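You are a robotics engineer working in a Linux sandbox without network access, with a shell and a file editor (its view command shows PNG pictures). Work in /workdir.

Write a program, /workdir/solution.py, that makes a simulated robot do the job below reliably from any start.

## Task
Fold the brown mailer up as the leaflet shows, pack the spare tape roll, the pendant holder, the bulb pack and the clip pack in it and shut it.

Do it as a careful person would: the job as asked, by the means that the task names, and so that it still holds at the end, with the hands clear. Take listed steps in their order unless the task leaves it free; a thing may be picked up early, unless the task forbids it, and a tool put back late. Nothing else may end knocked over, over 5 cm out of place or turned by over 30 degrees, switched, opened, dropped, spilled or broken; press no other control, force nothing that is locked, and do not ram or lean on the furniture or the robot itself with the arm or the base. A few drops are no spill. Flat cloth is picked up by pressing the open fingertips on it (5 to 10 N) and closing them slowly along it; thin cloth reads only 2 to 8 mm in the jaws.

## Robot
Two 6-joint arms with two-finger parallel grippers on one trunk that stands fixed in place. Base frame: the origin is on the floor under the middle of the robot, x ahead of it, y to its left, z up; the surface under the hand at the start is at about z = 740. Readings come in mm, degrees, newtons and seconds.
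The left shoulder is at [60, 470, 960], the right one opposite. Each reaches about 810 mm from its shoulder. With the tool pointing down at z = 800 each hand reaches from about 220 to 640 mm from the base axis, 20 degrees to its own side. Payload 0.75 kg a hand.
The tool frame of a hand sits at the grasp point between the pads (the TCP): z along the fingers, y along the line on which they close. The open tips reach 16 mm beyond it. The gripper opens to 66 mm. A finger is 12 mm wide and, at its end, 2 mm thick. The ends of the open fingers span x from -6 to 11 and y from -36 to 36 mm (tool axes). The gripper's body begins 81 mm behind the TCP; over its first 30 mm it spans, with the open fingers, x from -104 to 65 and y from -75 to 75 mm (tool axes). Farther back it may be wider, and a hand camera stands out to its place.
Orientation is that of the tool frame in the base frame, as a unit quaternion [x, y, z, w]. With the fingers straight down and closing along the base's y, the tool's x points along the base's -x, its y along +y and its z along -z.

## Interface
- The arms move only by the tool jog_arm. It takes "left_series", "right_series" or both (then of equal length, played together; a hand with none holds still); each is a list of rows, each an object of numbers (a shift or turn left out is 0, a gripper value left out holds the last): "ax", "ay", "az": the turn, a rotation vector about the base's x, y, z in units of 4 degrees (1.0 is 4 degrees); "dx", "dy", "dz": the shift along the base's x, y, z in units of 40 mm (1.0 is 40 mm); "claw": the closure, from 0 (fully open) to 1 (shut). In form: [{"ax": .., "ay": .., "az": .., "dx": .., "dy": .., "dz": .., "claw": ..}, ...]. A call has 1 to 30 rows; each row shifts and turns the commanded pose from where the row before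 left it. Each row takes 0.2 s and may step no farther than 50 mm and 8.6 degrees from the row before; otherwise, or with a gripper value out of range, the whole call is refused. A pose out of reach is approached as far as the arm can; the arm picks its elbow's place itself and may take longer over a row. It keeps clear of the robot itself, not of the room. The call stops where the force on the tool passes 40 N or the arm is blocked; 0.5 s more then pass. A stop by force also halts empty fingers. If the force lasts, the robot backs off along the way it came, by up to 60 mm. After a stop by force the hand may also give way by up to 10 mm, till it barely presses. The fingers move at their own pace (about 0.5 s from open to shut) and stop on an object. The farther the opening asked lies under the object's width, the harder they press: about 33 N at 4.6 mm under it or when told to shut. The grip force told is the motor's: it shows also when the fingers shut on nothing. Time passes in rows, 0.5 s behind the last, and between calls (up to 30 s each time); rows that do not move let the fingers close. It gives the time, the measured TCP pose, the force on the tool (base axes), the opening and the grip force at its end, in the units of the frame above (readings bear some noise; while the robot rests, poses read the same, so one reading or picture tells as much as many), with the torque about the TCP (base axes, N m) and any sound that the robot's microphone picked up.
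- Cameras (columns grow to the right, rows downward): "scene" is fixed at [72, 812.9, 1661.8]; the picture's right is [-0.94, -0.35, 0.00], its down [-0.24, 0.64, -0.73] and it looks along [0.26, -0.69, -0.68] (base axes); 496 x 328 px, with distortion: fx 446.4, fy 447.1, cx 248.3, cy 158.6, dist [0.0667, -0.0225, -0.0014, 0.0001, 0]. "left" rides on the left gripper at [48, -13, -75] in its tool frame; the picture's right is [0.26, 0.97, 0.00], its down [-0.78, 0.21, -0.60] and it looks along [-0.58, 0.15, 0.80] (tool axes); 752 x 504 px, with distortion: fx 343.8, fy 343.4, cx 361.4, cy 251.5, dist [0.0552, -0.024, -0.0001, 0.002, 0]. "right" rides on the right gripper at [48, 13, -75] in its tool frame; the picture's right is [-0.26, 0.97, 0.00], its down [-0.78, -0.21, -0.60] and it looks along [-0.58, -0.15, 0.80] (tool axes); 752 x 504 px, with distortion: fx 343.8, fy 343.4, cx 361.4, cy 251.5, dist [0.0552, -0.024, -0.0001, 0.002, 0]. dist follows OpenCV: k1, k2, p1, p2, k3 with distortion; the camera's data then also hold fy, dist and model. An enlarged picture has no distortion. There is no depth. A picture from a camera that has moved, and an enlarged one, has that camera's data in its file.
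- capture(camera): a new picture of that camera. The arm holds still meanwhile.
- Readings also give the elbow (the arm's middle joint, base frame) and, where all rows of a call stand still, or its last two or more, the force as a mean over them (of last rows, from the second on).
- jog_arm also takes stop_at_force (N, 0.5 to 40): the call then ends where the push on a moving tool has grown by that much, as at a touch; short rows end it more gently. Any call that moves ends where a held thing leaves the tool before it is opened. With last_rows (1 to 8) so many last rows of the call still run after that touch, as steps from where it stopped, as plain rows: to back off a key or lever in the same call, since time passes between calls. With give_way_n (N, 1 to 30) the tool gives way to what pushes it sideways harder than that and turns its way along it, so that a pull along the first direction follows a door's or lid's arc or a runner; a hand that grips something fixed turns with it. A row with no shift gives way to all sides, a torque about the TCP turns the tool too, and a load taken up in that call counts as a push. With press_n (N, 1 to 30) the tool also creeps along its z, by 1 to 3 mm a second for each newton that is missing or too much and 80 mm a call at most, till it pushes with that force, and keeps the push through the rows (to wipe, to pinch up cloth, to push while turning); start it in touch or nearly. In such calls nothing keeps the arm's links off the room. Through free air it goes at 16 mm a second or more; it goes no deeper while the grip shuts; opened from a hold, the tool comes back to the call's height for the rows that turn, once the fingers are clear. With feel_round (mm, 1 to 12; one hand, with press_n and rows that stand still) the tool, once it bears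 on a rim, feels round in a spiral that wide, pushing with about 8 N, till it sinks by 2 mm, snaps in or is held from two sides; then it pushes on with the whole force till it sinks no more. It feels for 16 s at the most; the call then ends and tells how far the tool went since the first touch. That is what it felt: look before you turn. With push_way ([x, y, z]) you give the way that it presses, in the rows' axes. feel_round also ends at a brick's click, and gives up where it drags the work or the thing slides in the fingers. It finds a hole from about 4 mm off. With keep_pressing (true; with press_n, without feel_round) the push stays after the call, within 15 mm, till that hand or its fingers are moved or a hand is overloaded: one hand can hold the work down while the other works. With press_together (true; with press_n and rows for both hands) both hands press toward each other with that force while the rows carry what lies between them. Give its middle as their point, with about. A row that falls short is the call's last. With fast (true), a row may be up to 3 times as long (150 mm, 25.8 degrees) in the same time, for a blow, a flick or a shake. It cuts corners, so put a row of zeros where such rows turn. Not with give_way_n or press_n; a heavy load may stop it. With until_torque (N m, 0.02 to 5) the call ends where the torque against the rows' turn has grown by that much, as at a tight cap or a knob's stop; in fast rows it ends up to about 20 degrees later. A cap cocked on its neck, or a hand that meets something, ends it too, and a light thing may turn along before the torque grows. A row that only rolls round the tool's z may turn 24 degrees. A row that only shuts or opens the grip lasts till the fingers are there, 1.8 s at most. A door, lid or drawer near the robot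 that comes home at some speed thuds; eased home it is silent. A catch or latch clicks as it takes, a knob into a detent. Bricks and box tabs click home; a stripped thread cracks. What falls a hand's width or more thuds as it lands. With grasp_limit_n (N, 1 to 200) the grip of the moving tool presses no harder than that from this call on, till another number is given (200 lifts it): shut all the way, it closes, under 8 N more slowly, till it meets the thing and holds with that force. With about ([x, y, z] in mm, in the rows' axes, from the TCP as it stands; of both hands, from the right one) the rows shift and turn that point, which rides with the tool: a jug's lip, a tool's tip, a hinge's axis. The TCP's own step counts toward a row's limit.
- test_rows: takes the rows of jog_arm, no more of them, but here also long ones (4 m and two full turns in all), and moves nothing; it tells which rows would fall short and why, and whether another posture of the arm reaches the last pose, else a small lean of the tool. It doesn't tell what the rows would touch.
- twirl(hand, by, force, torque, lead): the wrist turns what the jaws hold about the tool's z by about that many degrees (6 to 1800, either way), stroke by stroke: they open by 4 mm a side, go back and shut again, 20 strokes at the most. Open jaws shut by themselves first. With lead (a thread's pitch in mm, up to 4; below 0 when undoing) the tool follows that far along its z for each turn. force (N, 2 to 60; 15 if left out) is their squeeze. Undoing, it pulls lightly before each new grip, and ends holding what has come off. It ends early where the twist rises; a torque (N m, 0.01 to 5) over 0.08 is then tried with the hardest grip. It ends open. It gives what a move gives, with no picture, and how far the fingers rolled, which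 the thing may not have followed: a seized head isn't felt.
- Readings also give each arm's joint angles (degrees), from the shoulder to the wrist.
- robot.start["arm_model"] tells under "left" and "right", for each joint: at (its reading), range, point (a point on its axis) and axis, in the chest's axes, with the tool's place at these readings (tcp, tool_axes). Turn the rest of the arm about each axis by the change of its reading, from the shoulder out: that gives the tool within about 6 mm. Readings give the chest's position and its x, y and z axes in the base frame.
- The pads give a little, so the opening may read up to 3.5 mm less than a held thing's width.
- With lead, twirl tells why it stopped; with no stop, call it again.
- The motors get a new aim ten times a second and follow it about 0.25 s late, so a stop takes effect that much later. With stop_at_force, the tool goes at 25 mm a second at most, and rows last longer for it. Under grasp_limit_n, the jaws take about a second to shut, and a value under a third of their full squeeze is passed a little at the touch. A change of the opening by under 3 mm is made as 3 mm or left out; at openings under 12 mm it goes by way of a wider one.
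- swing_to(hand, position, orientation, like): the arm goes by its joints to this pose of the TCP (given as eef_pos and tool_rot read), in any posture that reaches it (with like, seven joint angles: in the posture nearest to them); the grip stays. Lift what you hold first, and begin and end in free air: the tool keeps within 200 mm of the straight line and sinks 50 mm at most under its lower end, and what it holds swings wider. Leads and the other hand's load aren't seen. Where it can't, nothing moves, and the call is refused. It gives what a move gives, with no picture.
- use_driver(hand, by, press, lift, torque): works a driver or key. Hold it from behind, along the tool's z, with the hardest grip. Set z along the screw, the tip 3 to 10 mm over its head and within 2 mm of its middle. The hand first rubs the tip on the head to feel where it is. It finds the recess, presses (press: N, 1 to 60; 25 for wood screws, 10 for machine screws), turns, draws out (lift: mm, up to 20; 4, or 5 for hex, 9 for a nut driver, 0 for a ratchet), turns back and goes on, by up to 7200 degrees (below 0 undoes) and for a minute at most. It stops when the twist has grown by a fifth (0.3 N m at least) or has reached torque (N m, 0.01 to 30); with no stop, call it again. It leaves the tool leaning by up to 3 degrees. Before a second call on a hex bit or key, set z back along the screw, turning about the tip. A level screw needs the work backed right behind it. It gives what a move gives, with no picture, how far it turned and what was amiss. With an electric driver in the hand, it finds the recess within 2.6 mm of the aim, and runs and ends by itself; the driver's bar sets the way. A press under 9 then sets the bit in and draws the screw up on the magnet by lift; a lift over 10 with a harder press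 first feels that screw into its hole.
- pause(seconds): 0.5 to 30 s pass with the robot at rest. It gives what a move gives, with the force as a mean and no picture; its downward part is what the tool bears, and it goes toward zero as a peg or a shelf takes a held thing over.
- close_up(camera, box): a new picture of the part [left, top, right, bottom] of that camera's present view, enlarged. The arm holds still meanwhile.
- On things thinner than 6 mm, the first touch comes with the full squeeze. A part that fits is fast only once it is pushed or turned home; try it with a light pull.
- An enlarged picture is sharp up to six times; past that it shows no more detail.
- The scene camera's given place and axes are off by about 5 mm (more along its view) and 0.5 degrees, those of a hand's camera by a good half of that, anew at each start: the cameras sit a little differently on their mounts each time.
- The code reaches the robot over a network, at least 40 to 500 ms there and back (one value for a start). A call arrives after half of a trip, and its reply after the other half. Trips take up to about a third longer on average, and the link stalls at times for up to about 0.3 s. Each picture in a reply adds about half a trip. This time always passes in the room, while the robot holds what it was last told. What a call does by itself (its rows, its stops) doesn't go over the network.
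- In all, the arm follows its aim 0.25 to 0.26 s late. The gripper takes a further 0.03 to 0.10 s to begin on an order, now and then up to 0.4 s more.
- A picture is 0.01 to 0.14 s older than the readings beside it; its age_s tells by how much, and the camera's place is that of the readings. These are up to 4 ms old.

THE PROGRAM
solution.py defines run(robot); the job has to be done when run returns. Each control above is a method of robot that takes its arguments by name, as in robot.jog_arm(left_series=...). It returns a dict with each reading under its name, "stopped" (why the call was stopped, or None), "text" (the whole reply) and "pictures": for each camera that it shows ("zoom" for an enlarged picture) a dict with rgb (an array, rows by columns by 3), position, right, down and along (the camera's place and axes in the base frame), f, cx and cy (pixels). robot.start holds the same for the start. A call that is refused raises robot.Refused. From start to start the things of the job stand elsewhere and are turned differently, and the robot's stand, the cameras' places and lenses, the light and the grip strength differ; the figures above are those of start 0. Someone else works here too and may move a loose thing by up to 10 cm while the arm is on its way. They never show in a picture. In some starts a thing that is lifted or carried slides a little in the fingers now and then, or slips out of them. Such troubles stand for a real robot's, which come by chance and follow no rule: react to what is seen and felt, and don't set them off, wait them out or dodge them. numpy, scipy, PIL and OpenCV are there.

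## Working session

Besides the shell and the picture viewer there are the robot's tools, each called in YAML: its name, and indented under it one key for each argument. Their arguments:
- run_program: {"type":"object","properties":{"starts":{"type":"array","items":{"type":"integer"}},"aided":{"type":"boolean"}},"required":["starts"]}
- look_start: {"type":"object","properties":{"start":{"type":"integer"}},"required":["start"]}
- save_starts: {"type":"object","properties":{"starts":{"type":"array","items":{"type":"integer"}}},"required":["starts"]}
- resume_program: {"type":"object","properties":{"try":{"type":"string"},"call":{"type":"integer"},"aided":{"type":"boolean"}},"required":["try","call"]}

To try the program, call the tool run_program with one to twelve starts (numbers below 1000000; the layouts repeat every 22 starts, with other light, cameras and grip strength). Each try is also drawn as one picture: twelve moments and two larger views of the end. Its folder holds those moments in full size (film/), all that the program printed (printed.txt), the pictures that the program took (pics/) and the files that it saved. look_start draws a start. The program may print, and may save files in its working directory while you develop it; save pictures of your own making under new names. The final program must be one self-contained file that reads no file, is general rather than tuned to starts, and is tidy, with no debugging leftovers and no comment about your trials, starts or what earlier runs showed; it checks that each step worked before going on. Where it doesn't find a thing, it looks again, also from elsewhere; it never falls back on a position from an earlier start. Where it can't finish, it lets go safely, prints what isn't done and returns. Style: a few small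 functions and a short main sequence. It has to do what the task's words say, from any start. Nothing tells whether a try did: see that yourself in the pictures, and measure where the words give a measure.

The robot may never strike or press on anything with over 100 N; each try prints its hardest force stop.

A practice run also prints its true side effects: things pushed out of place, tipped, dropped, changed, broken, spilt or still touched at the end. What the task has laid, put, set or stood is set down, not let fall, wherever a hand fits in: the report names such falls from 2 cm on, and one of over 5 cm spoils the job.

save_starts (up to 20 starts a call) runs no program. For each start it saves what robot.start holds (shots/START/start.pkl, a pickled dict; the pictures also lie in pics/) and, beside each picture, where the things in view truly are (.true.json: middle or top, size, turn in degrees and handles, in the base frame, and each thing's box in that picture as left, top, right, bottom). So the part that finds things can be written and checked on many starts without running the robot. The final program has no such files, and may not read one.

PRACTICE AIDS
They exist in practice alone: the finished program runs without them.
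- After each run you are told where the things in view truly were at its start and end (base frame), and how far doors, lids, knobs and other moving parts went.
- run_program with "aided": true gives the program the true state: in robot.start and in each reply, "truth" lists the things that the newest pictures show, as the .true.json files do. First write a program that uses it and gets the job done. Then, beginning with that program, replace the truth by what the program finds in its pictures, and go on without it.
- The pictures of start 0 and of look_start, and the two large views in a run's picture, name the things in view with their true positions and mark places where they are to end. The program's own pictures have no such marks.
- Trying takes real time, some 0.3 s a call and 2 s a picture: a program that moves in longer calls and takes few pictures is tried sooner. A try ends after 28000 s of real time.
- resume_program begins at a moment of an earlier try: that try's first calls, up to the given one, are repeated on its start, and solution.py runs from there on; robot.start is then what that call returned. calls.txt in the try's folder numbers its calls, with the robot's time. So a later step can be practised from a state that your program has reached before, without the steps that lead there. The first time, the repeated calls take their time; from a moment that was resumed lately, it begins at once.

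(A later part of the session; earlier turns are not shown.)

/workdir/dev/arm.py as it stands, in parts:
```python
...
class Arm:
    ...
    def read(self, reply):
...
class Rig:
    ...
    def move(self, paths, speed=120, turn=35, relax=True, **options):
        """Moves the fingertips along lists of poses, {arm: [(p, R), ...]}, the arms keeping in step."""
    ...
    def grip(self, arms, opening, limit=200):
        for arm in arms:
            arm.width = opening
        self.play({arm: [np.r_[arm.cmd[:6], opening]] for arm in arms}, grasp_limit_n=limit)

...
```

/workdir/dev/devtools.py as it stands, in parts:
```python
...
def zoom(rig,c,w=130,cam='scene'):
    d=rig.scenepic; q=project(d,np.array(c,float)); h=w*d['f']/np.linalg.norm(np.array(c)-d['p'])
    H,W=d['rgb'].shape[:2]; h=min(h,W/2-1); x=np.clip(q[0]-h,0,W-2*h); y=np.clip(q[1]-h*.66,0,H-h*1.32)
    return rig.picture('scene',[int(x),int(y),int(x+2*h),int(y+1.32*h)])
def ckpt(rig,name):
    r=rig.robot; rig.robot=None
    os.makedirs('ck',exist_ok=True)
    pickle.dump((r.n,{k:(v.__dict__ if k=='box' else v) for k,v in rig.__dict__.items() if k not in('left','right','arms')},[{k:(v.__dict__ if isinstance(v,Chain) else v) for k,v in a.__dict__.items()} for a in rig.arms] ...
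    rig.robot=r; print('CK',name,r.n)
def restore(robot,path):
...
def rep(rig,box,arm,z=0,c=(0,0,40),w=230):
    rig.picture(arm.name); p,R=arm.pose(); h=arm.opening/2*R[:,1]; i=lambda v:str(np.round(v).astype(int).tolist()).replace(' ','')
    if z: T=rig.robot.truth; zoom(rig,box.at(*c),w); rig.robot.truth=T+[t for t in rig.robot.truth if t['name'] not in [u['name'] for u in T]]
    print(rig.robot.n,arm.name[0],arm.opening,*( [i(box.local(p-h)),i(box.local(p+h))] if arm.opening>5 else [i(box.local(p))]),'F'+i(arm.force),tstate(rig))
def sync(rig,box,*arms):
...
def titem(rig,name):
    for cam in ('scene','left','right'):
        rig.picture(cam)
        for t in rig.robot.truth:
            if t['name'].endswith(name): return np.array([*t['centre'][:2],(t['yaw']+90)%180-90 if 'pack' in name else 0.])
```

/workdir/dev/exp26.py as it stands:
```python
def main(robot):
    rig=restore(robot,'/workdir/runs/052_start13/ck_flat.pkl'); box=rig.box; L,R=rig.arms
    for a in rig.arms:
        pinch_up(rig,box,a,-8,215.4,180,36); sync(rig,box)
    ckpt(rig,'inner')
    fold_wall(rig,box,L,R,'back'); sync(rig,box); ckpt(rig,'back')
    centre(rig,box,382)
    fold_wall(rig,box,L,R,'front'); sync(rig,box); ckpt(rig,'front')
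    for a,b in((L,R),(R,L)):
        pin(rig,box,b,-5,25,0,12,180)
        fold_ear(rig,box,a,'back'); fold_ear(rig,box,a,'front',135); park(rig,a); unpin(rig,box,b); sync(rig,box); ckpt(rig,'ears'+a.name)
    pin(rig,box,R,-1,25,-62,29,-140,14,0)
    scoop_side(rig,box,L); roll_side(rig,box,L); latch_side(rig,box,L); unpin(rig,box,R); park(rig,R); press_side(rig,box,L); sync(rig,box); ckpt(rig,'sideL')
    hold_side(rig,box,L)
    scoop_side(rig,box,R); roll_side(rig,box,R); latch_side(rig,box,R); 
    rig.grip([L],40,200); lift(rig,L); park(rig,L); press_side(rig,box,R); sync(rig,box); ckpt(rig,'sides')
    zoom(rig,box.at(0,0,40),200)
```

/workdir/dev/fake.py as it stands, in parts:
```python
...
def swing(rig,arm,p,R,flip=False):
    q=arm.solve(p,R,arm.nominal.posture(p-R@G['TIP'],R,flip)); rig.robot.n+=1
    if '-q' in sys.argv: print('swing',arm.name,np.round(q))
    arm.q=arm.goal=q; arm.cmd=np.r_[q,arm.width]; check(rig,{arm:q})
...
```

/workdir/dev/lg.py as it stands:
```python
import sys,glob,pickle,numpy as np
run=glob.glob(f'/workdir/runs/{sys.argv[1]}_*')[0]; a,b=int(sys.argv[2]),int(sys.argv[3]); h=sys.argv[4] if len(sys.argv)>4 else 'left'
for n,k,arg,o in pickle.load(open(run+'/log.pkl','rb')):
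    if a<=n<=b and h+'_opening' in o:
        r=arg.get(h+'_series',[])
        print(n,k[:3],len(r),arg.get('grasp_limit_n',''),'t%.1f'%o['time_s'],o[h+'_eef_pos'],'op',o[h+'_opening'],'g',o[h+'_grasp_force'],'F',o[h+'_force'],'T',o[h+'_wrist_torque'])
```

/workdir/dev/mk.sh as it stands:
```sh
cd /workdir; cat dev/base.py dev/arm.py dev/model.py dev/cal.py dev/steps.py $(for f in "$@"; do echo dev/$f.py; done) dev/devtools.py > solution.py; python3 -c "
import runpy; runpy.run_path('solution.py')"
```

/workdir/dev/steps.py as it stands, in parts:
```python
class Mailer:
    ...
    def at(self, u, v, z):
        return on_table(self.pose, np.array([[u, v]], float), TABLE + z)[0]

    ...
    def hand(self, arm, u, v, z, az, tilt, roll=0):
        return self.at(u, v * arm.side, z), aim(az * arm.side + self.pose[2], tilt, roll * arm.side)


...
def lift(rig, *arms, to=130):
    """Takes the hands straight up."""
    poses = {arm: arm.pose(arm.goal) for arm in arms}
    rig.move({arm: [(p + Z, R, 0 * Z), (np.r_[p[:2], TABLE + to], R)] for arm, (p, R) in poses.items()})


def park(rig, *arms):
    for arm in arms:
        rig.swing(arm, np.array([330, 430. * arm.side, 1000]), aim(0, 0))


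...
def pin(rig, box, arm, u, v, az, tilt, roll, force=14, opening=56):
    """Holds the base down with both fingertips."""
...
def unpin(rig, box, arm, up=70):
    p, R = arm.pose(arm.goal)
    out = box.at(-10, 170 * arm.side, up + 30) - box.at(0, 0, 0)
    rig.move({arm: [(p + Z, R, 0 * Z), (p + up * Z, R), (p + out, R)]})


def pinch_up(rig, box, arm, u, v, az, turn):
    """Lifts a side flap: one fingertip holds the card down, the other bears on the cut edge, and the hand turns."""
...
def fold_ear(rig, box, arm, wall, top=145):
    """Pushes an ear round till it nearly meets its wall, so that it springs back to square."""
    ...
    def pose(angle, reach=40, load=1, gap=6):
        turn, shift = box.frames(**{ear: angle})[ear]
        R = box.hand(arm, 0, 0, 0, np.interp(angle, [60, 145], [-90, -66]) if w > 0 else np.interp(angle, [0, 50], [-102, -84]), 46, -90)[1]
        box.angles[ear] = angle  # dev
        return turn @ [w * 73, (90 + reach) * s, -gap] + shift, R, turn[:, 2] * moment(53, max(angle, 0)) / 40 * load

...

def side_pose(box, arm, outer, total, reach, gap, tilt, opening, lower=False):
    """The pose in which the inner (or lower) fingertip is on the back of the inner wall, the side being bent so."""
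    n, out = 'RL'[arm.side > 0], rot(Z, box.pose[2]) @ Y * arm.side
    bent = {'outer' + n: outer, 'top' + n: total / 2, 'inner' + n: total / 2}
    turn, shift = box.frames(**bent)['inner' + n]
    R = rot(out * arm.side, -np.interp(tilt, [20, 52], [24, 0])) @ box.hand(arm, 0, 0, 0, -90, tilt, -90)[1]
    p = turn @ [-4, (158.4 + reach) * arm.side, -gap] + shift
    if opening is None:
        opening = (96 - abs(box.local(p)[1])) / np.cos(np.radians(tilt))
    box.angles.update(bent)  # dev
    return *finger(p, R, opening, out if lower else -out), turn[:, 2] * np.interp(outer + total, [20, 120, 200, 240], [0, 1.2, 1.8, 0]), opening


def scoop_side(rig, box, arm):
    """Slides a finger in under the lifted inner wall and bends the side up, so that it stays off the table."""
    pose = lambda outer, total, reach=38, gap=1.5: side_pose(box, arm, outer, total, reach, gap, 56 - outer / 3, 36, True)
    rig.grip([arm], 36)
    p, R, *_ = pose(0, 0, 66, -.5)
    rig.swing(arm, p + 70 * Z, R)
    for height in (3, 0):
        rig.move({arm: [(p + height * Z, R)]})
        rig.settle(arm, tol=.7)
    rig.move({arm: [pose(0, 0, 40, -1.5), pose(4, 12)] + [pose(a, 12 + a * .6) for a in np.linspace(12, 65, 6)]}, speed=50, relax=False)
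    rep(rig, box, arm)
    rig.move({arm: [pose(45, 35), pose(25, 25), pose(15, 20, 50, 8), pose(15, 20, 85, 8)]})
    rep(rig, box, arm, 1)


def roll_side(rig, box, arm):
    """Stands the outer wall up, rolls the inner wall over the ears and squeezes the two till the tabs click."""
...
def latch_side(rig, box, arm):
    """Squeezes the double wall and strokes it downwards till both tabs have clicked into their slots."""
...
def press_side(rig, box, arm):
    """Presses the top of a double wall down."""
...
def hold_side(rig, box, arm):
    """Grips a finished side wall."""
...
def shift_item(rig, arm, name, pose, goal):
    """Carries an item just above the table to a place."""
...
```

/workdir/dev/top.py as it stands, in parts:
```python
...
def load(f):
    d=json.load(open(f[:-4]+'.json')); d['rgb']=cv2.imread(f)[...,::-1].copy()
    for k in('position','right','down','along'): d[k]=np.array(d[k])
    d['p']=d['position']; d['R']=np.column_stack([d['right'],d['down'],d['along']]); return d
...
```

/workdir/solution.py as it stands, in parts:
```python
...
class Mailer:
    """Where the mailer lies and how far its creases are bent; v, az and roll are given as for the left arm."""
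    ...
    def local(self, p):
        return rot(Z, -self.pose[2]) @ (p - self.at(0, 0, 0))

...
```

```bash
cd /workdir; head -32 runs/055_start13/printed.txt | cut -c1-190
```

```text
132 l 58.3 [-9,202,36] [-8,154,3] F[-2,11,20] M[352, 0, 742] y4 t0 innerL=31 topL=8
142 sync [351.6  -1.    4. ] 0 innerL=10
153 r 58.5 [-7,-154,4] [-8,-203,36] F[-1,-11,20] M[355, 0, 742] y3 t0 innerR=29 topR=10
163 sync [354.4   0.4   2.7] 0 innerL=10 innerR=9
CK inner 163
174 l 58.1 [81,82,4] [81,135,27] F[-6,12,15] M[355, 1, 742] y3 t0 bearL=30 innerL=10
184 sync [355.   -1.    3.1] 0 bearL=10 innerL=10 innerR=9
206 l 31.5 [44,76,39] [73,85,29] F[12,6,-6] M[357, -4, 741] y2 t0 back=71 bearL=19 innerL=10
208 l 2.9 [61,92,35] F[-2,1,0] M[351, 0, 743] y5 t1 back=70 bearL=16 innerL=10
221 l 5.5 [24,98,22] [26,95,26] F[5,-8,0] M[356, 3, 744] y9 t1 bearL=-45 bearR=-7 innerL=10 innerR=5 outerR=-3 topR=-3
228 sync [359.9   2.6   7.6] 0 back=71 innerR=4 topR=-4
243 l 0.0 [6,58,26] F[8,3,30] M[351, 3, 741] y10 t0 back=152 bearL=-38 bearR=-36 innerR=4 topR=-4
245 l 0.0 [2,59,17] F[6,-2,19] M[351, 3, 741] y11 t0 back=162 bearL=-79 innerR=4 topR=-4
263 sync [351.    3.   10.6] 0 bearL=-45 innerL=10 innerR=8
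CK back 263
282 sync [374.4   0.    2.1] 0 back=97 bearL=-45 bearR=-45 innerL=10 innerR=8
301 sync [377.    0.    1.2] 0 back=97 bearR=-45 innerL=10 innerR=8
311 l 59.1 [-80,83,3] [-80,136,27] F[-3,10,17] M[377, 2, 742] y2 t0 back=96 bearL=-45 fearL=33 innerL=10
321 sync [377.4   1.8   1.6] 0 back=95 bearL=-45 fearL=11 innerL=10 innerR=8
336 l 31.4 [-36,80,36] [-64,88,26] F[-6,6,-9] M[382, 5, 742] y3 t0 back=94 bearL=-45 bearR=-45 fearL=17 front=70 innerL=10
338 l 2.7 [-57,102,37] F[7,-13,-12] M[381, 12, 743] y-4 t1 back=94 bearR=-45 fearL=11 front=67 innerL=10
351 l 6.5 [-33,99,21] [-36,95,26] F[-9,1,9] M[367, 10, 741] y-1 t0 bearL=-45 bearR=-45 fearL=-46 fearR=-8 front=142 innerL=10 innerR=3 topR=-3
358 sync [367.3  10.3  -0.7] 0 back=92 bearR=-45 front=75 innerR=3 topR=-4
373 l 0.0 [2,64,28] F[-10,6,25] M[374, 9, 741] y-3 t0 back=92 bearL=-45 bearR=-45 fearL=-40 fearR=-39 front=153 innerR=3 topR=-4
375 l 0.0 [5,65,20] F[-1,-4,13] M[374, 9, 741] y-3 t0 back=92 bearL=-45 bearR=-45 fearL=-76 fearR=-76 front=162 innerR=3 topR=-4
393 sync [374.3  10.   -2.8] 0 bearR=-45 fearL=-43 fearR=-43 innerL=10 innerR=8
CK front 393
418 l 0.0 [32,62,19] F[-4,4,3] M[377, 7, 741] y-5 t0 back=88 bearL=134 bearR=-45 fearL=-43 fearR=-43 front=97 innerL=10 wingL=8
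436 l 0.0 [-27,60,17] F[-2,4,4] M[380, 6, 741] y-8 t0 back=88 bearL=68 bearR=-45 fearL=160 fearR=-43 front=83 innerL=10
449 sync [379.    5.8  -8. ] 0 bearL=68 bearR=-45 fearL=83 fearR=-43 front=83 innerL=10 innerR=8 wingL=8
CK earsleft 449
474 r 0.0 [33,-62,20] F[-4,-4,4] M[383, 9, 741] y-5 t0 back=89 bearL=68 bearR=135 fearL=83 fearR=-43 front=83 wingR=10
```

```bash
cd /workdir
python3 - <<'E'
s=open('/workdir/dev/steps.py').read()
s=s.replace("np.interp(angle, [0, 50], [-102, -84]), 46, -90)","np.interp(angle, [0, 50], [-102, -84]), 50, -90)")
s=s.replace("def side_pose(",'''def stand_wall(rig, box, arm, wall):
    """Sets a wall upright by pressing its folded ear down on the base."""
    w = 1 if wall == 'back' else -1
    pose = lambda u, v, z: box.hand(arm, w * u, v, z, -66 if w > 0 else -84, 52, -90)
    rig.grip([arm], 0)
    rig.swing(arm, *pose(30, 130, 95))
    rig.move({arm: [pose(30, 80, 72)]})
    rig.move({arm: [pose(30, 80, 57), (*pose(22, 80, 47), -4 * Z), pose(22, 80, 47), pose(22, 80, 47)]}, speed=20, relax=False)
    rep(rig, box, arm)
    rig.move({arm: [(*pose(22, 80, 70), 0 * Z), pose(22, 130, 95)]})
    rep(rig, box, arm)


def side_pose(''')
open('/workdir/dev/steps.py','w').write(s)
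E
cat > dev/exp27.py <<'E'
def main(robot):
    rig=restore(robot,'/workdir/runs/055_start13/ck_front.pkl'); box=rig.box; L,R=rig.arms; box.angles.update(back=92,front=97)
    for a,b in((L,R),(R,L)):
        pin(rig,box,b,-5,25,0,12,180)
        fold_ear(rig,box,a,'back',160); fold_ear(rig,box,a,'front',135)
        if a is R: stand_wall(rig,box,a,'back'); stand_wall(rig,box,a,'front')
        park(rig,a); unpin(rig,box,b); sync(rig,box); ckpt(rig,'ears'+a.name)
    pin(rig,box,R,-1,25,-62,29,-140,14,0)
    scoop_side(rig,box,L); roll_side(rig,box,L); latch_side(rig,box,L); unpin(rig,box,R); park(rig,R); press_side(rig,box,L); sync(rig,box); ckpt(rig,'sideL')
    hold_side(rig,box,L)
    scoop_side(rig,box,R); roll_side(rig,box,R); latch_side(rig,box,R); 
    rig.grip([L],40,200); lift(rig,L); park(rig,L); press_side(rig,box,R); sync(rig,box); ckpt(rig,'sides')
    zoom(rig,box.at(0,0,40),200)
E
sh dev/mk.sh exp27; python3 dev/fake.py | grep "Fail\|dry\|ear:\|stand"
```

```text
dry ok, rows 450
  main:821/fold_ear:699 hands-1 lcam-front-1 lfinger-lid-1 lrail-wingL-1 lfinger-wingL-1 lrail-innerL-1 lfinger-front-1 lfinger-fearL0 rcam-front-1 rfinger-lid-1 rrail-wingR-1 rfinger-wingR-1 rfinger-front-1 rfinger-fearR0
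  main:821/fold_ear:701 lfinger-bearL-7 lfinger-fearL-12 lrail-innerL-1 rfinger-bearR-7 rfinger-fearR-12
```

resume_program:
  try: "055_start13"
  call: 393
  aided: true

```text
start 13: the program ran to its end; ended at 679 s after 67 calls; force stops 0; side effects: spares is still touched; picture: runs/056_start13/film.png
truly, at the start (base frame, mm): brown mailer middle [342.0, -2.0, 741.0], turned -79.0 degrees; spare tape roll middle [335.0, 346.0, 748.0], turned 62.0 degrees; brown mailer inside top [346.0, -1.0, 743.0], turned -79.0 degrees; pendant holder middle [542.0, 233.0, 756.0], turned -69.0 degrees; bulb pack middle [413.0, -310.0, 755.0], turned -80.0 degrees; clip pack middle [509.0, -315.0, 751.0], turned -84.0 degrees; brown mailer right outer wall middle [366.0, -122.0, 741.0], turned to -0.0 degrees (shut 90.0, open 0.0); brown mailer right front ear middle [282.0, -131.0, 741.0], turned to -0.0 degrees (shut 90.0, open 0.0); brown mailer right wall top middle [372.0, -154.0, 741.0], turned to 0.0 degrees (shut 90.0, open 0.0); brown mailer right inner wall middle [378.0, -185.0, 741.0], turned to 0.0 degrees (shut 90.0, open 0.0); brown mailer right back ear middle [447.0, -98.0, 741.0], turned to 0.0 degrees (shut 90.0, open 0.0); brown mailer front wall middle [259.0, -18.0, 741.0], turned to 0.0 degrees (shut 90.0, open 0.0); brown mailer back wall middle [427.0, 14.0, 741.0], turned to -0.0 degrees (shut 90.0, open 0.0); brown mailer right lid wing middle [529.0, -71.0, 741.0], turned to 0.0 degrees (shut 90.0, open 0.0); brown mailer left front ear middle [238.0, 95.0, 741.0], turned to -0.0 degrees (shut 90.0, open 0.0); brown mailer left outer wall middle [319.0, 118.0, 741.0], turned to -0.0 degrees (shut 90.0, open 0.0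)
truly, at the end (base frame, mm): brown mailer middle [394.0, 63.0, 741.0], turned -77.0 degrees; spare tape roll middle [359.0, 480.0, 748.0], turned 62.0 degrees; brown mailer inside top [398.0, 64.0, 743.0], turned -77.0 degrees; pendant holder middle [477.0, 480.0, 756.0], turned -69.0 degrees; bulb pack middle [365.0, -477.0, 755.0], turned 0.0 degrees; clip pack middle [486.0, -477.0, 751.0], turned 0.0 degrees; brown mailer back wall middle [450.0, 76.0, 771.0], turned to 88.2 degrees (shut 90.0, open 0.0); brown mailer front wall middle [311.0, 43.0, 742.0], turned to 0.3 degrees (shut 90.0, open 0.0); brown mailer right lid wing middle [482.0, -23.0, 855.0], turned to -1.4 degrees (shut 90.0, open 0.0); brown mailer right back ear middle [491.0, -25.0, 769.0], turned to -44.8 degrees (shut 90.0, open 0.0); brown mailer left outer wall middle [367.0, 182.0, 742.0], turned to 0.0 degrees (shut 90.0, open 0.0); brown mailer left front ear middle [286.0, 155.0, 745.0], turned to 7.6 degrees (shut 90.0, open 0.0); brown mailer left back ear middle [432.0, 188.0, 769.0], turned to -18.3 degrees (shut 90.0, open 0.0); brown mailer lid middle [458.0, 77.0, 854.0], turned to -5.6 degrees (shut 90.0, open 0.0); brown mailer left lid wing middle [425.0, 173.0, 856.0], turned to 29.8 degrees (shut 90.0, open 0.0); brown mailer right inner wall middle [436.0, -119.0, 746.0], turned to 7.8 degrees (shut 90.0, open 0.0)
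truly, parts that move: brown mailer right outer wall turns from 90 (shut) to 0 (open) degrees: -0 at the start, -2.9 to 1 on the way, 0 at the end; brown mailer right front ear turns from 90 (shut) to 0 (open) degrees: -0 at the start, -0 to 0.9 on the way, 0.9 at the end; brown mailer right wall top turns from 90 (shut) to 0 (open) degrees: 0 at the start, -3.8 to 10 on the way, 0.2 at the end; brown mailer right inner wall turns from 90 (shut) to 0 (open) degrees: 0 at the start, 0 to 28.6 on the way, 7.8 at the end; brown mailer right back ear turns from 90 (shut) to 0 (open) degrees: 0 at the start, -46.4 to 0 on the way, -44.8 at the end; brown mailer front wall turns from 90 (shut) to 0 (open) degrees: 0 at the start, 0 to 0.3 on the way, 0.3 at the end; brown mailer back wall turns from 90 (shut) to 0 (open) degrees: -0 at the start, -0 to 162.6 on the way, 88.2 at the end; brown mailer right lid wing turns from 90 (shut) to 0 (open) degrees: 0 at the start, -4.5 to 1.3 on the way, -1.4 at the end
418 l 0.0 [56,68,24] F[1,11,5] M[373, 65, 741] y26 t0 back=130 bearR=-45 innerR=8 lid=-18 tuck=-10 wingL=6
436 l 0.0 [-24,64,13] F[-2,7,-2] M[395, 62, 743] y12 t1 back=89 bearR=-45 fearL=8 innerR=8
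449 sync [394.   62.9  13. ] 0 bearL=-18 bearR=-45 fearL=8 innerL=10 innerR=8 lid=-6 wingL=30
CK earsleft 449
['main:821', 'fold_ear:697', 'move:259', 'line:162', 'solve:151'] <run_path>.Failed: the right hand cannot reach [533. -46. 777.] [27. 68. 40. 54. 69. -3.]
```

```bash
cd /workdir
python3 - <<'E'
s=open('/workdir/dev/exp26.py').read()
i=s.index("    for a,b in((L,R),(R,L))")
t=open('/workdir/dev/exp27.py').read()
s=s[:i].replace("L,R=rig.arms\n","L,R=rig.arms; sync(rig,box)\n")+t[t.index("    for a,b in((L,R),(R,L))"):]
open('/workdir/dev/exp28.py','w').write(s)
E
sh dev/mk.sh exp28; python3 dev/fake.py | grep "Fail\|dry"
```

```text
dry ok, rows 903
```

resume_program:
  try: "052_start13"
  call: 121
  aided: true

```text
start 13: the program ran to its end; ended at 488 s after 206 calls; force stops 1, the hardest at 42 N; side effects: spares is still touched; spares left front ear is still touched; picture: runs/057_start13/film.png
truly, at the start (base frame, mm): brown mailer middle [342.0, -2.0, 741.0], turned -79.0 degrees; spare tape roll middle [335.0, 346.0, 748.0], turned 62.0 degrees; brown mailer inside top [346.0, -1.0, 743.0], turned -79.0 degrees; pendant holder middle [542.0, 233.0, 756.0], turned -69.0 degrees; bulb pack middle [413.0, -310.0, 755.0], turned -80.0 degrees; clip pack middle [509.0, -315.0, 751.0], turned -84.0 degrees; brown mailer right outer wall middle [366.0, -122.0, 741.0], turned to -0.0 degrees (shut 90.0, open 0.0); brown mailer right front ear middle [282.0, -131.0, 741.0], turned to -0.0 degrees (shut 90.0, open 0.0); brown mailer right wall top middle [372.0, -154.0, 741.0], turned to 0.0 degrees (shut 90.0, open 0.0); brown mailer right inner wall middle [378.0, -185.0, 741.0], turned to 0.0 degrees (shut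 90.0, open 0.0); brown mailer right back ear middle [447.0, -98.0, 741.0], turned to 0.0 degrees (shut 90.0, open 0.0); brown mailer front wall middle [259.0, -18.0, 741.0], turned to 0.0 degrees (shut 90.0, open 0.0); brown mailer back wall middle [427.0, 14.0, 741.0], turned to -0.0 degrees (shut 90.0, open 0.0); brown mailer right lid wing middle [529.0, -71.0, 741.0], turned to 0.0 degrees (shut 90.0, open 0.0); brown mailer left front ear middle [238.0, 95.0, 741.0], turned to -0.0 degrees (shut 90.0, open 0.0); brown mailer left outer wall middle [319.0, 118.0, 741.0], turned to -0.0 degrees (shut 90.0, open 0.0)
truly, at the end (base frame, mm): brown mailer middle [381.0, 8.0, 742.0], turned -86.0 degrees; spare tape roll middle [359.0, 480.0, 748.0], turned 62.0 degrees; brown mailer inside top [385.0, 9.0, 744.0], turned -86.0 degrees; pendant holder middle [477.0, 480.0, 756.0], turned -69.0 degrees; bulb pack middle [365.0, -477.0, 755.0], turned 0.0 degrees; clip pack middle [486.0, -477.0, 751.0], turned 0.0 degrees; brown mailer left front ear middle [290.0, 114.0, 757.0], turned to 27.4 degrees (shut 90.0, open 0.0); brown mailer back wall middle [435.0, 12.0, 771.0], turned to 94.4 degrees (shut 90.0, open 0.0); brown mailer right outer wall middle [390.0, -114.0, 741.0], turned to 0.5 degrees (shut 90.0, open 0.0); brown mailer front wall middle [296.0, 2.0, 745.0], turned to 5.8 degrees (shut 90.0, open 0.0); brown mailer left outer wall middle [372.0, 130.0, 743.0], turned to 0.1 degrees (shut 90.0, open 0.0); brown mailer right back ear middle [460.0, -94.0, 770.0], turned to -45.1 degrees (shut 90.0, open 0.0); brown mailer left wall top middle [369.0, 163.0, 744.0], turned to 0.4 degrees (shut 90.0, open 0.0); brown mailer right front ear middle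 [305.0, -112.0, 744.0], turned to 0.9 degrees (shut 90.0, open 0.0); brown mailer lid middle [428.0, 11.0, 855.0], turned to 0.2 degrees (shut 90.0, open 0.0); brown mailer right wall top middle [392.0, -146.0, 742.0], turned to -0.0 degrees (shut 90.0, open 0.0)
truly, parts that move: brown mailer right outer wall turns from 90 (shut) to 0 (open) degrees: -0 at the start, -3.3 to 1.3 on the way, 0.5 at the end; brown mailer right front ear turns from 90 (shut) to 0 (open) degrees: -0 at the start, -0 to 0.9 on the way, 0.9 at the end; brown mailer right wall top turns from 90 (shut) to 0 (open) degrees: 0 at the start, -3.2 to 13.8 on the way, -0 at the end; brown mailer right inner wall turns from 90 (shut) to 0 (open) degrees: 0 at the start, 0 to 25.1 on the way, 5.6 at the end; brown mailer right back ear turns from 90 (shut) to 0 (open) degrees: 0 at the start, -78.8 to 0 on the way, -45.1 at the end; brown mailer front wall turns from 90 (shut) to 0 (open) degrees: 0 at the start, 0 to 5.9 on the way, 5.8 at the end; brown mailer back wall turns from 90 (shut) to 0 (open) degrees: -0 at the start, -0 to 162.6 on the way, 94.4 at the end; brown mailer right lid wing turns from 90 (shut) to 0 (open) degrees: 0 at the start, 0 to 0 on the way, 0 at the end
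130 sync [348.6  -0.8   2.7] 0 
141 l 57.8 [-9,201,36] [-8,153,4] F[-2,11,18] M[352, -1, 742] y4 t0 innerL=29 topL=9
151 sync [351.8  -3.    4. ] 0 innerL=8
162 r 59.3 [-8,-153,4] [-9,-203,37] F[-1,-12,20] M[355, -3, 742] y3 t0 innerR=25 topR=14
172 sync [354.8  -1.8   2.5] 0 innerL=8 innerR=6
CK inner 172
183 l 57.6 [81,83,4] [81,136,27] F[-7,13,15] M[355, -1, 742] y3 t0 bearL=30 innerL=8
193 sync [355.   -2.    3.1] 0 bearL=10 innerL=8 innerR=6
216 l 31.4 [48,80,40] [76,89,29] F[12,10,-6] M[356, -4, 741] y2 t0 back=64 bearL=25 innerL=8
218 l 2.3 [61,94,33] F[-2,3,0] M[352, -1, 742] y5 t0 back=71 bearL=14 innerL=8
230 l 4.2 [25,98,23] F[6,-8,0] M[352, 1, 743] y7 t1 back=141 bearL=-39 bearR=-7 innerL=8 innerR=5 outerR=-3
237 sync [356.1   0.7   5.9] 0 back=70 innerR=3 topR=-3
252 l 0.0 [5,58,26] F[4,5,31] M[346, 1, 741] y9 t0 back=151 bearL=-34 bearR=-33 innerR=3 topR=-3
254 l 0.0 [0,58,17] F[7,-3,21] M[346, 1, 741] y9 t0 back=163 bearL=-79 bearR=-79 innerR=3 topR=-3
272 sync [346.3   1.    9.5] 0 bearL=-45 bearR=-45 innerL=8 innerR=6
CK back 272
292 sync [377.8  -0.6   1.3] 0 back=97 bearR=-45 innerL=8 innerR=6
303 l 59.3 [-80,82,3] [-80,136,28] F[-2,11,17] M[379, 2, 742] y2 t0 back=97 bearL=-45 fearL=33 innerL=8
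313 sync [379.2   2.    1.9] 0 back=95 bearL=-45 fearL=12 innerL=8 innerR=6
  !stopped 327 stopped in row 12 (left hand): the force on the tool passed its limit at 42 N (the reading
['main:824', 'fold_wall:678', 'scoop_wall:614', 'move:264', 'play:254'] <run_path>.Failed: a move was stopped: stopped in row 12 (left hand): the force on the tool passed its limit at 42 N (the readings are from after the
```

```bash
cd /workdir; ls -d runs/05[7-9]*; head -30 runs/057_start13/printed.txt | grep -v "^CK" | grep sync | cut -c1-150
```

```text
runs/057_start13
130 sync [348.6  -0.8   2.7] 0 
151 sync [351.8  -3.    4. ] 0 innerL=8
172 sync [354.8  -1.8   2.5] 0 innerL=8 innerR=6
193 sync [355.   -2.    3.1] 0 bearL=10 innerL=8 innerR=6
237 sync [356.1   0.7   5.9] 0 back=70 innerR=3 topR=-3
272 sync [346.3   1.    9.5] 0 bearL=-45 bearR=-45 innerL=8 innerR=6
292 sync [377.8  -0.6   1.3] 0 back=97 bearR=-45 innerL=8 innerR=6
313 sync [379.2   2.    1.9] 0 back=95 bearL=-45 fearL=12 innerL=8 innerR=6
```

```bash
cd /workdir; python3 dev/lg.py 057 321 327 left; python3 dev/lg.py 057 208 215 left;  python3 - <<'E'
import pickle,numpy as np
exec(open('/workdir/solution.py').read())
class R_: pass
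rig=restore(R_(),'/workdir/runs/057_start13/ck_back.pkl'); L=rig.left
box=Mailer([379.2,2,1.9])
for n,k,a,o in pickle.load(open('/workdir/runs/057_start13/log.pkl','rb')):
    if 320<=n<=327 and 'left_opening' in o:
        L.read(o); p,R=L.pose(); print(n,box.local(p+R[:,1]*L.opening/2),box.local(p-R[:,1]*L.opening/2),L.q)
    if n==327: print(o['text'][:400])
E
```

```text
321 jog 0  t476.2 [329.3, 432.2, 1017.1] op 65.9 g 0.2 F [3.5, -0.7, -1.1] T [0.0, -0.06, -0.01]
322 jog 0  t477.7 [329.2, 432.2, 1017.2] op 65.9 g 0.1 F [3.3, -1.5, 0.2] T [-0.04, -0.04, -0.03]
323 jog 1 200 t478.7 [329.2, 432.3, 1017.2] op 30.0 g 0.1 F [2.7, -0.9, 2.0] T [-0.01, 0.02, 0.02]
324 swi 0  t481.7 [281.5, 155.9, 835.4] op 30.0 g 0.1 F [1.9, -0.6, 3.3] T [-0.15, 0.09, -0.08]
325 jog 5  t483.4 [282.7, 155.4, 770.8] op 30.0 g 0.0 F [-0.1, -0.5, 0.0] T [0.08, 0.0, 0.03]
326 jog 3  t484.6 [282.0, 155.4, 767.4] op 30.0 g 0.1 F [-0.2, -0.3, -1.6] T [-0.1, 0.01, 0.01]
327 jog 23  t487.5 [290.5, 95.2, 765.3] op 30.0 g 0.0 F [1.8, -2.7, -2.2] T [0.12, -0.04, -0.05]
208 jog 3  t303.6 [442.7, 161.5, 767.0] op 29.4 g 0.1 F [-1.5, 0.8, 0.0] T [0.12, -0.06, 0.13]
209 jog 3  t304.8 [443.0, 160.5, 767.6] op 29.4 g 0.1 F [1.7, -0.6, -1.6] T [0.01, 0.0, -0.02]
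210 jog 3  t306.0 [444.9, 159.9, 766.6] op 29.4 g 0.0 F [1.8, -0.9, -0.7] T [-0.13, 0.05, -0.11]
211 jog 3  t307.3 [443.3, 160.4, 765.4] op 29.4 g 0.0 F [-2.9, 0.7, 0.3] T [0.01, -0.01, 0.05]
212 jog 3  t308.5 [442.0, 161.0, 763.9] op 29.4 g 0.2 F [-2.6, 0.4, -0.3] T [0.03, -0.02, 0.09]
213 jog 3  t309.7 [443.5, 160.4, 764.8] op 29.4 g 0.0 F [0.1, 0.2, -0.3] T [-0.02, 0.0, 0.02]
214 jog 3  t311.0 [444.0, 160.2, 764.9] op 29.4 g 0.1 F [0.0, 0.6, -1.2] T [0.0, 0.01, 0.03]
215 jog 23  t316.3 [414.3, 98.5, 786.3] op 31.4 g 4.7 F [11.6, 9.8, -5.7] T [0.0, 0.03, 0.16]
320 [-36.2 463.8 260.8] [-38.1 397.9 260.7] [  8.3 -15.2 114.4  -0.4  81.6   5.6]
321 [-36.2 463.9 260.8] [-38.2 398.  260.7] [  8.3 -15.2 114.4  -0.4  81.6   5.6]
322 [-36.3 463.9 260.8] [-38.2 398.1 260.8] [  8.2 -15.2 114.4  -0.4  81.6   5.6]
323 [-36.8 446.1 260.8] [-37.7 416.1 260.8] [  8.2 -15.2 114.4  -0.4  81.6   5.6]
324 [-94.4 151.8  72.1] [-94.3 135.8  97.5] [ 33.5  19.7 139.9 110.8  48.4 -69.6]
325 [-93.3 151.3   6.7] [-93.4 135.4  32.1] [ 33.5  34.6 137.1 119.9  53.7 -84.2]
326 [-94.1 151.3   3.3] [-94.  135.3  28.7] [ 33.5  35.4 136.9 120.1  54.  -84.4]
327 [-88.5  90.8   1.8] [-86.8  74.4  26.9] [ 42.7  36.9 128.  125.7  47.1 -75.2]
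time_s: 487.5
left_eef_pos: [290.5, 95.2, 765.3]
left_tool_rot: [-0.018, 0.879, -0.476, 0.008]
left_force: [1.8, -2.7, -2.2]
left_wrist_torque: [0.12, -0.04, -0.05]
left_opening: 30.0
left_grasp_force: 0.0
left_joint angles: [42.7, 36.9, 0.0, 128.0, 125.7, 47.1, -75.2]
left_elbow: [227.0, 315.0, 1163.9]
right_eef_pos: [379.4, -36.2, 760.3]
right_tool_rot: [0.997, -0.019, 0.076, 0.002]
right_force:
```

View /workdir/runs/057_start13/film.png

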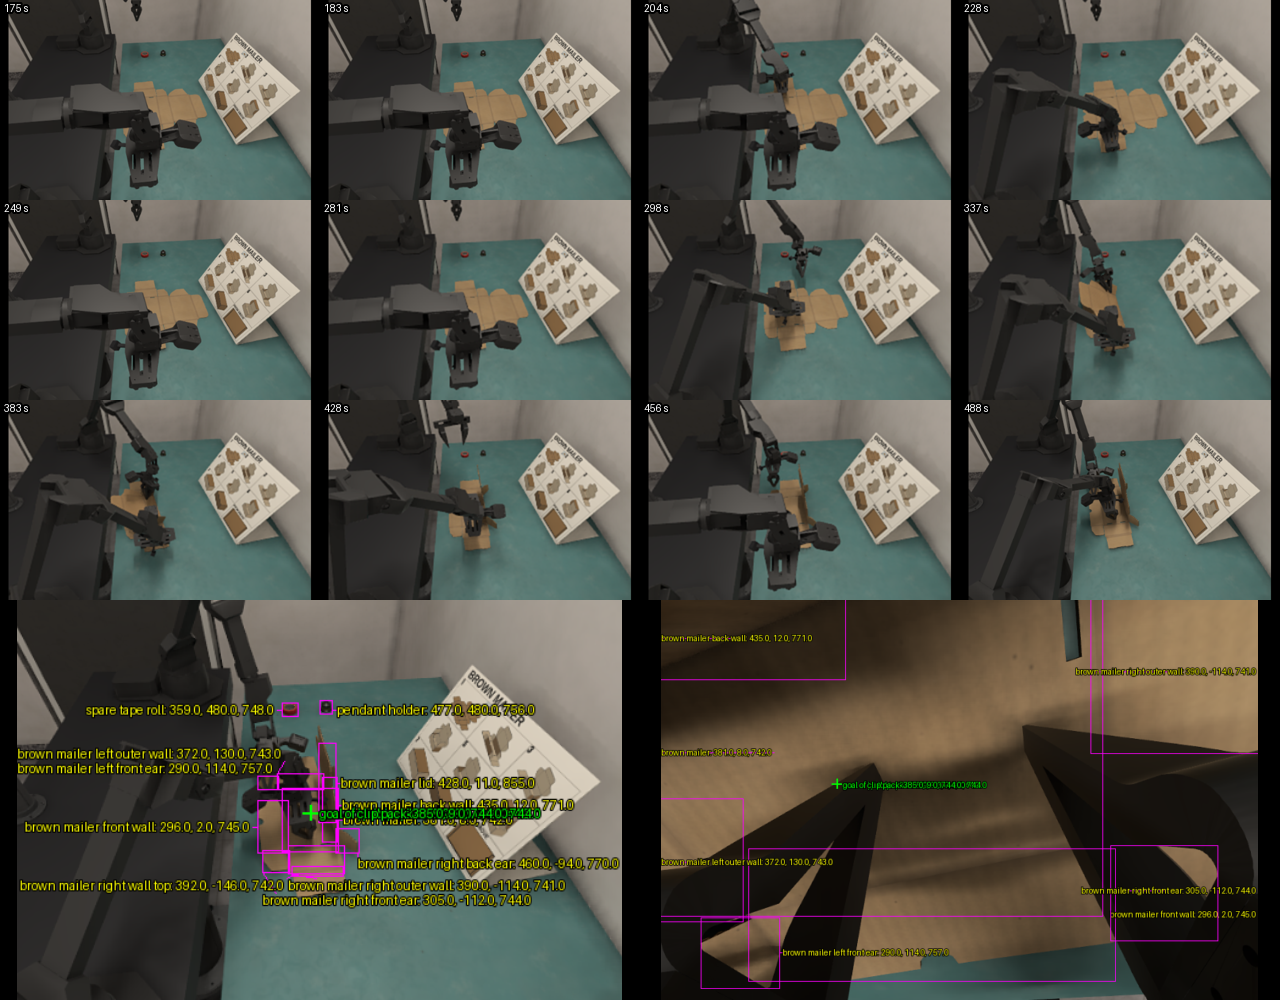

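```bash
cd /workdir
sed -i 's/^def scoop_side(rig, box, arm):/def scoop_side(rig, box, arm, low=0):/; s/    p, R, \*_ = pose(0, 0, 66, -.5)/    p, R, *_ = pose(0, 0, 66, low - .5)/; s/pose(0, 0, 40, -1.5), pose(4, 12)/pose(0, 0, 52, low - .5), pose(0, 0, 40, -2.5), pose(4, 12)/' dev/steps.py
cat > dev/exp29.py <<'E'
def main(robot):
    rig=restore(robot,'/workdir/runs/050_start13/ck_sideL.pkl'); box=rig.box
    L,R=rig.arms
    for name,arm,x in (('bulb pack',R,360),('clip pack',R,480),('tape roll',L,360),('pendant holder',L,480)):
        shift_item(rig,arm,name,titem(rig,name),np.array([x,480*arm.side,0.])); park(rig,arm)
    sync(rig,box)
    pinch_up(rig,box,R,-8,215.4,180,34); sync(rig,box)
    hold_side(rig,box,L)
    for low in (.5,1.2,0,2):
        try: scoop_side(rig,box,R,low)
        except Failed as e: print(e); lift(rig,R)
        sync(rig,box,R)
        if box.angles['outerR']>15: break
    rig.grip([R],10); p,Q,*_=side_pose(box,R,20,18,72,20,52,10); rig.swing(R,p+box.at(0,-30,30)-box.at(0,0,0),Q)
    roll_side(rig,box,R); latch_side(rig,box,R); 
    rig.grip([L],40,200); lift(rig,L); park(rig,L); press_side(rig,box,R); sync(rig,box); ckpt(rig,'sides')
    zoom(rig,box.at(0,0,40),200)
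E
sh dev/mk.sh exp29; python3 dev/fake.py | grep "Fail\|dry"
```

```text
dry ok, rows 358
```

resume_program:
  try: "050_start13"
  call: 400
  aided: true

```text
start 13: the program ran to its end; ended at 899 s after 220 calls; force stops 0; side effects: none; picture: runs/058_start13/film.png
truly, at the start (base frame, mm): brown mailer middle [342.0, -2.0, 741.0], turned -79.0 degrees; spare tape roll middle [335.0, 346.0, 748.0], turned 62.0 degrees; brown mailer inside top [346.0, -1.0, 743.0], turned -79.0 degrees; pendant holder middle [542.0, 233.0, 756.0], turned -69.0 degrees; bulb pack middle [413.0, -310.0, 755.0], turned -80.0 degrees; clip pack middle [509.0, -315.0, 751.0], turned -84.0 degrees; brown mailer right outer wall middle [366.0, -122.0, 741.0], turned to -0.0 degrees (shut 90.0, open 0.0); brown mailer right front ear middle [282.0, -131.0, 741.0], turned to -0.0 degrees (shut 90.0, open 0.0); brown mailer right wall top middle [372.0, -154.0, 741.0], turned to 0.0 degrees (shut 90.0, open 0.0); brown mailer right inner wall middle [378.0, -185.0, 741.0], turned to 0.0 degrees (shut 90.0, open 0.0); brown mailer right back ear middle [447.0, -98.0, 741.0], turned to 0.0 degrees (shut 90.0, open 0.0); brown mailer front wall middle [259.0, -18.0, 741.0], turned to 0.0 degrees (shut 90.0, open 0.0); brown mailer back wall middle [427.0, 14.0, 741.0], turned to -0.0 degrees (shut 90.0, open 0.0); brown mailer right lid wing middle [529.0, -71.0, 741.0], turned to 0.0 degrees (shut 90.0, open 0.0); brown mailer left front ear middle [238.0, 95.0, 741.0], turned to -0.0 degrees (shut 90.0, open 0.0); brown mailer left outer wall middle [319.0, 118.0, 741.0], turned to -0.0 degrees (shut 90.0, open 0.0)
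truly, at the end (base frame, mm): brown mailer middle [389.0, -6.0, 742.0], turned -90.0 degrees; spare tape roll middle [360.0, 480.0, 748.0], turned 62.0 degrees; brown mailer inside top [393.0, -6.0, 743.0], turned -90.0 degrees; pendant holder middle [480.0, 480.0, 756.0], turned -69.0 degrees; bulb pack middle [362.0, -477.0, 755.0], turned 0.0 degrees; clip pack middle [488.0, -477.0, 751.0], turned 0.0 degrees; brown mailer right lid wing middle [447.0, -109.0, 855.0], turned to -0.3 degrees (shut 90.0, open 0.0); brown mailer left lid wing middle [446.0, 97.0, 855.0], turned to 0.3 degrees (shut 90.0, open 0.0); brown mailer right wall top middle [389.0, -97.0, 799.0], turned to 95.0 degrees (shut 90.0, open 0.0); brown mailer right outer wall middle [389.0, -100.0, 771.0], turned to 89.6 degrees (shut 90.0, open 0.0); brown mailer left wall top middle [388.0, 84.0, 800.0], turned to 90.1 degrees (shut 90.0, open 0.0); brown mailer right inner wall middle [389.0, -93.0, 770.0], turned to 85.3 degrees (shut 90.0, open 0.0); brown mailer right back ear middle [421.0, -96.0, 770.0], turned to 89.5 degrees (shut 90.0, open 0.0); brown mailer left outer wall middle [388.0, 87.0, 771.0], turned to 89.5 degrees (shut 90.0, open 0.0); brown mailer left front ear middle [356.0, 84.0, 769.0], turned to 89.5 degrees (shut 90.0, open 0.0); brown mailer left inner wall middle [388.0, 80.0, 771.0], turned to 89.2 degrees (shut 90.0, open 0.0)
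truly, parts that move: brown mailer right outer wall turns from 90 (shut) to 0 (open) degrees: -0 at the start, -0.1 to 90.4 on the way, 89.6 at the end; brown mailer right front ear turns from 90 (shut) to 0 (open) degrees: -0 at the start, -0 to 90.1 on the way, 89.5 at the end; brown mailer right wall top turns from 90 (shut) to 0 (open) degrees: 0 at the start, -0.2 to 99.3 on the way, 95 at the end; brown mailer right inner wall turns from 90 (shut) to 0 (open) degrees: 0 at the start, 0 to 104 on the way, 85.3 at the end; brown mailer right back ear turns from 90 (shut) to 0 (open) degrees: 0 at the start, 0 to 90.1 on the way, 89.5 at the end; brown mailer front wall turns from 90 (shut) to 0 (open) degrees: 0 at the start, 0 to 89.3 on the way, 89.3 at the end; brown mailer back wall turns from 90 (shut) to 0 (open) degrees: -0 at the start, -0 to 89.3 on the way, 89.3 at the end; brown mailer right lid wing turns from 90 (shut) to 0 (open) degrees: 0 at the start, -0.3 to 0 on the way, -0.3 at the end
nerR=18 outerL=90 outerR=90 topL=92 topR=9
523 r 35.7 [-5,-228,62] [-5,-206,90] F[1,1,-1] M[390, -6, 742] y1 t0 back=88 bearL=90 fearL=90 front=88 innerL=88 innerR=10 outerL=90 topL=92
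528 sync [390.4  -5.8   0.9] 0 back=88 bearL=90 fearL=90 front=88 innerL=88 outerL=90 topL=92
538 r 35.7 [-5,-99,97] [-10,-70,116] F[-4,-5,1] M[390, -6, 743] y1 t0 bearL=90 fearL=90 fearR=90 innerL=88 innerR=19 outerL=90 outerR=90 topL=92 topR=9
541 r 35.7 [-5,-229,61] [-5,-206,88] F[-1,0,-1] M[390, -6, 742] y1 t0 back=88 bearL=90 fearL=90 front=88 innerL=88 innerR=10 outerL=90 topL=92
546 sync [390.4  -5.8   0.9] 0 back=88 bearL=90 fearL=90 front=88 innerL=88 outerL=90 topL=92
559 r 35.7 [-5,-100,96] [-10,-71,116] F[-4,-5,2] M[390, -6, 742] y1 t0 bearL=90 fearL=90 fearR=90 innerL=88 innerR=19 outerL=90 outerR=90 topL=92 topR=9
562 r 35.7 [-5,-230,62] [-6,-208,89] F[-2,-1,0] M[390, -6, 742] y1 t0 back=88 bearL=90 fearL=90 front=88 innerL=88 innerR=10 outerL=90 topL=92
567 sync [390.4  -5.8   0.9] 0 back=88 bearL=90 fearL=90 front=88 innerL=88 outerL=90 topL=92
572 r 56.4 [1,-105,45] [-3,-65,85] F[-4,-6,2] M[392, -4, 742] y1 t0 bearL=90 bearR=90 fearL=90 fearR=90 innerL=88 innerR=24 outerL=90 outerR=90 topL=92 topR=30
574 r 35.1 [1,-94,38] [-1,-60,44] F[-4,-4,4] M[392, -4, 742] y1 t0 bearL=90 bearR=90 fearL=90 fearR=90 innerL=88 innerR=27 outerL=90 outerR=90 topL=92 topR=99
579 squeezed op 20.9 [ -6.  -87.5  26.2] F [-0.2 -0.2 -0.5] [88.9, 91.3, 71.6, None, None] tab [-68.8   2.5]
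581 stroked op 21.3 [ -9.3 -87.1  19.5] F [-1.9 -3.5 25.2] [88.9, 89.7, 73.8, None, None] tab [-69.4   2.5]
584 open op 21.5 [ -4.8 -86.   19.2] F [-4.7 -5.2  8.2] [88.9, 89.2, 74.5, None, None] tab [-69.6   2.5]
  !stopped 585 stopped in row 4 (right hand): the held thing left the tool; the commanded pose is now the
589 squeezed op 12.5 [ -4.3 -89.5  27.6] F [-1.6 -2.1 -0.2] [90.0, 70.1, 104.0, None, None] tab [-80.7   2.2]
  ! 590 heard: click, click
591 stroked op 8.9 [ -7.3 -90.9  16.4] F [-0.2 -5.  24.1] [90.0, 80.8, 99.6, None, None] tab [-86.9   0.6]
594 open op 19.6 [ -3.7 -88.6  12.1] F [-2.6 -4.5  2.1] [89.6, 80.8, 98.4, None, None] tab [-85.6   0.7]
608 pressed op 0.0 [ -7.3 -90.2  62.4] F [ 9.7  4.5 25.5] [89.6, 95.0, 85.3, 89.3, 89.3] tab [-86.7  -1.1]
610 free op 0.0 [ -3.5 -87.6  98.5] F [ 2.3  2.2 -1.4] [89.6, 95.0, 85.3, 89.3, 89.3] tab [-86.7  -1.1]
619 sync [388.6  -6.4   0.3] 0 back=89 bearR=90 fearL=90 fearR=90 front=89 innerR=85 outerL=90 outerR=90 topL=90 topR=95
CK sides 619
```

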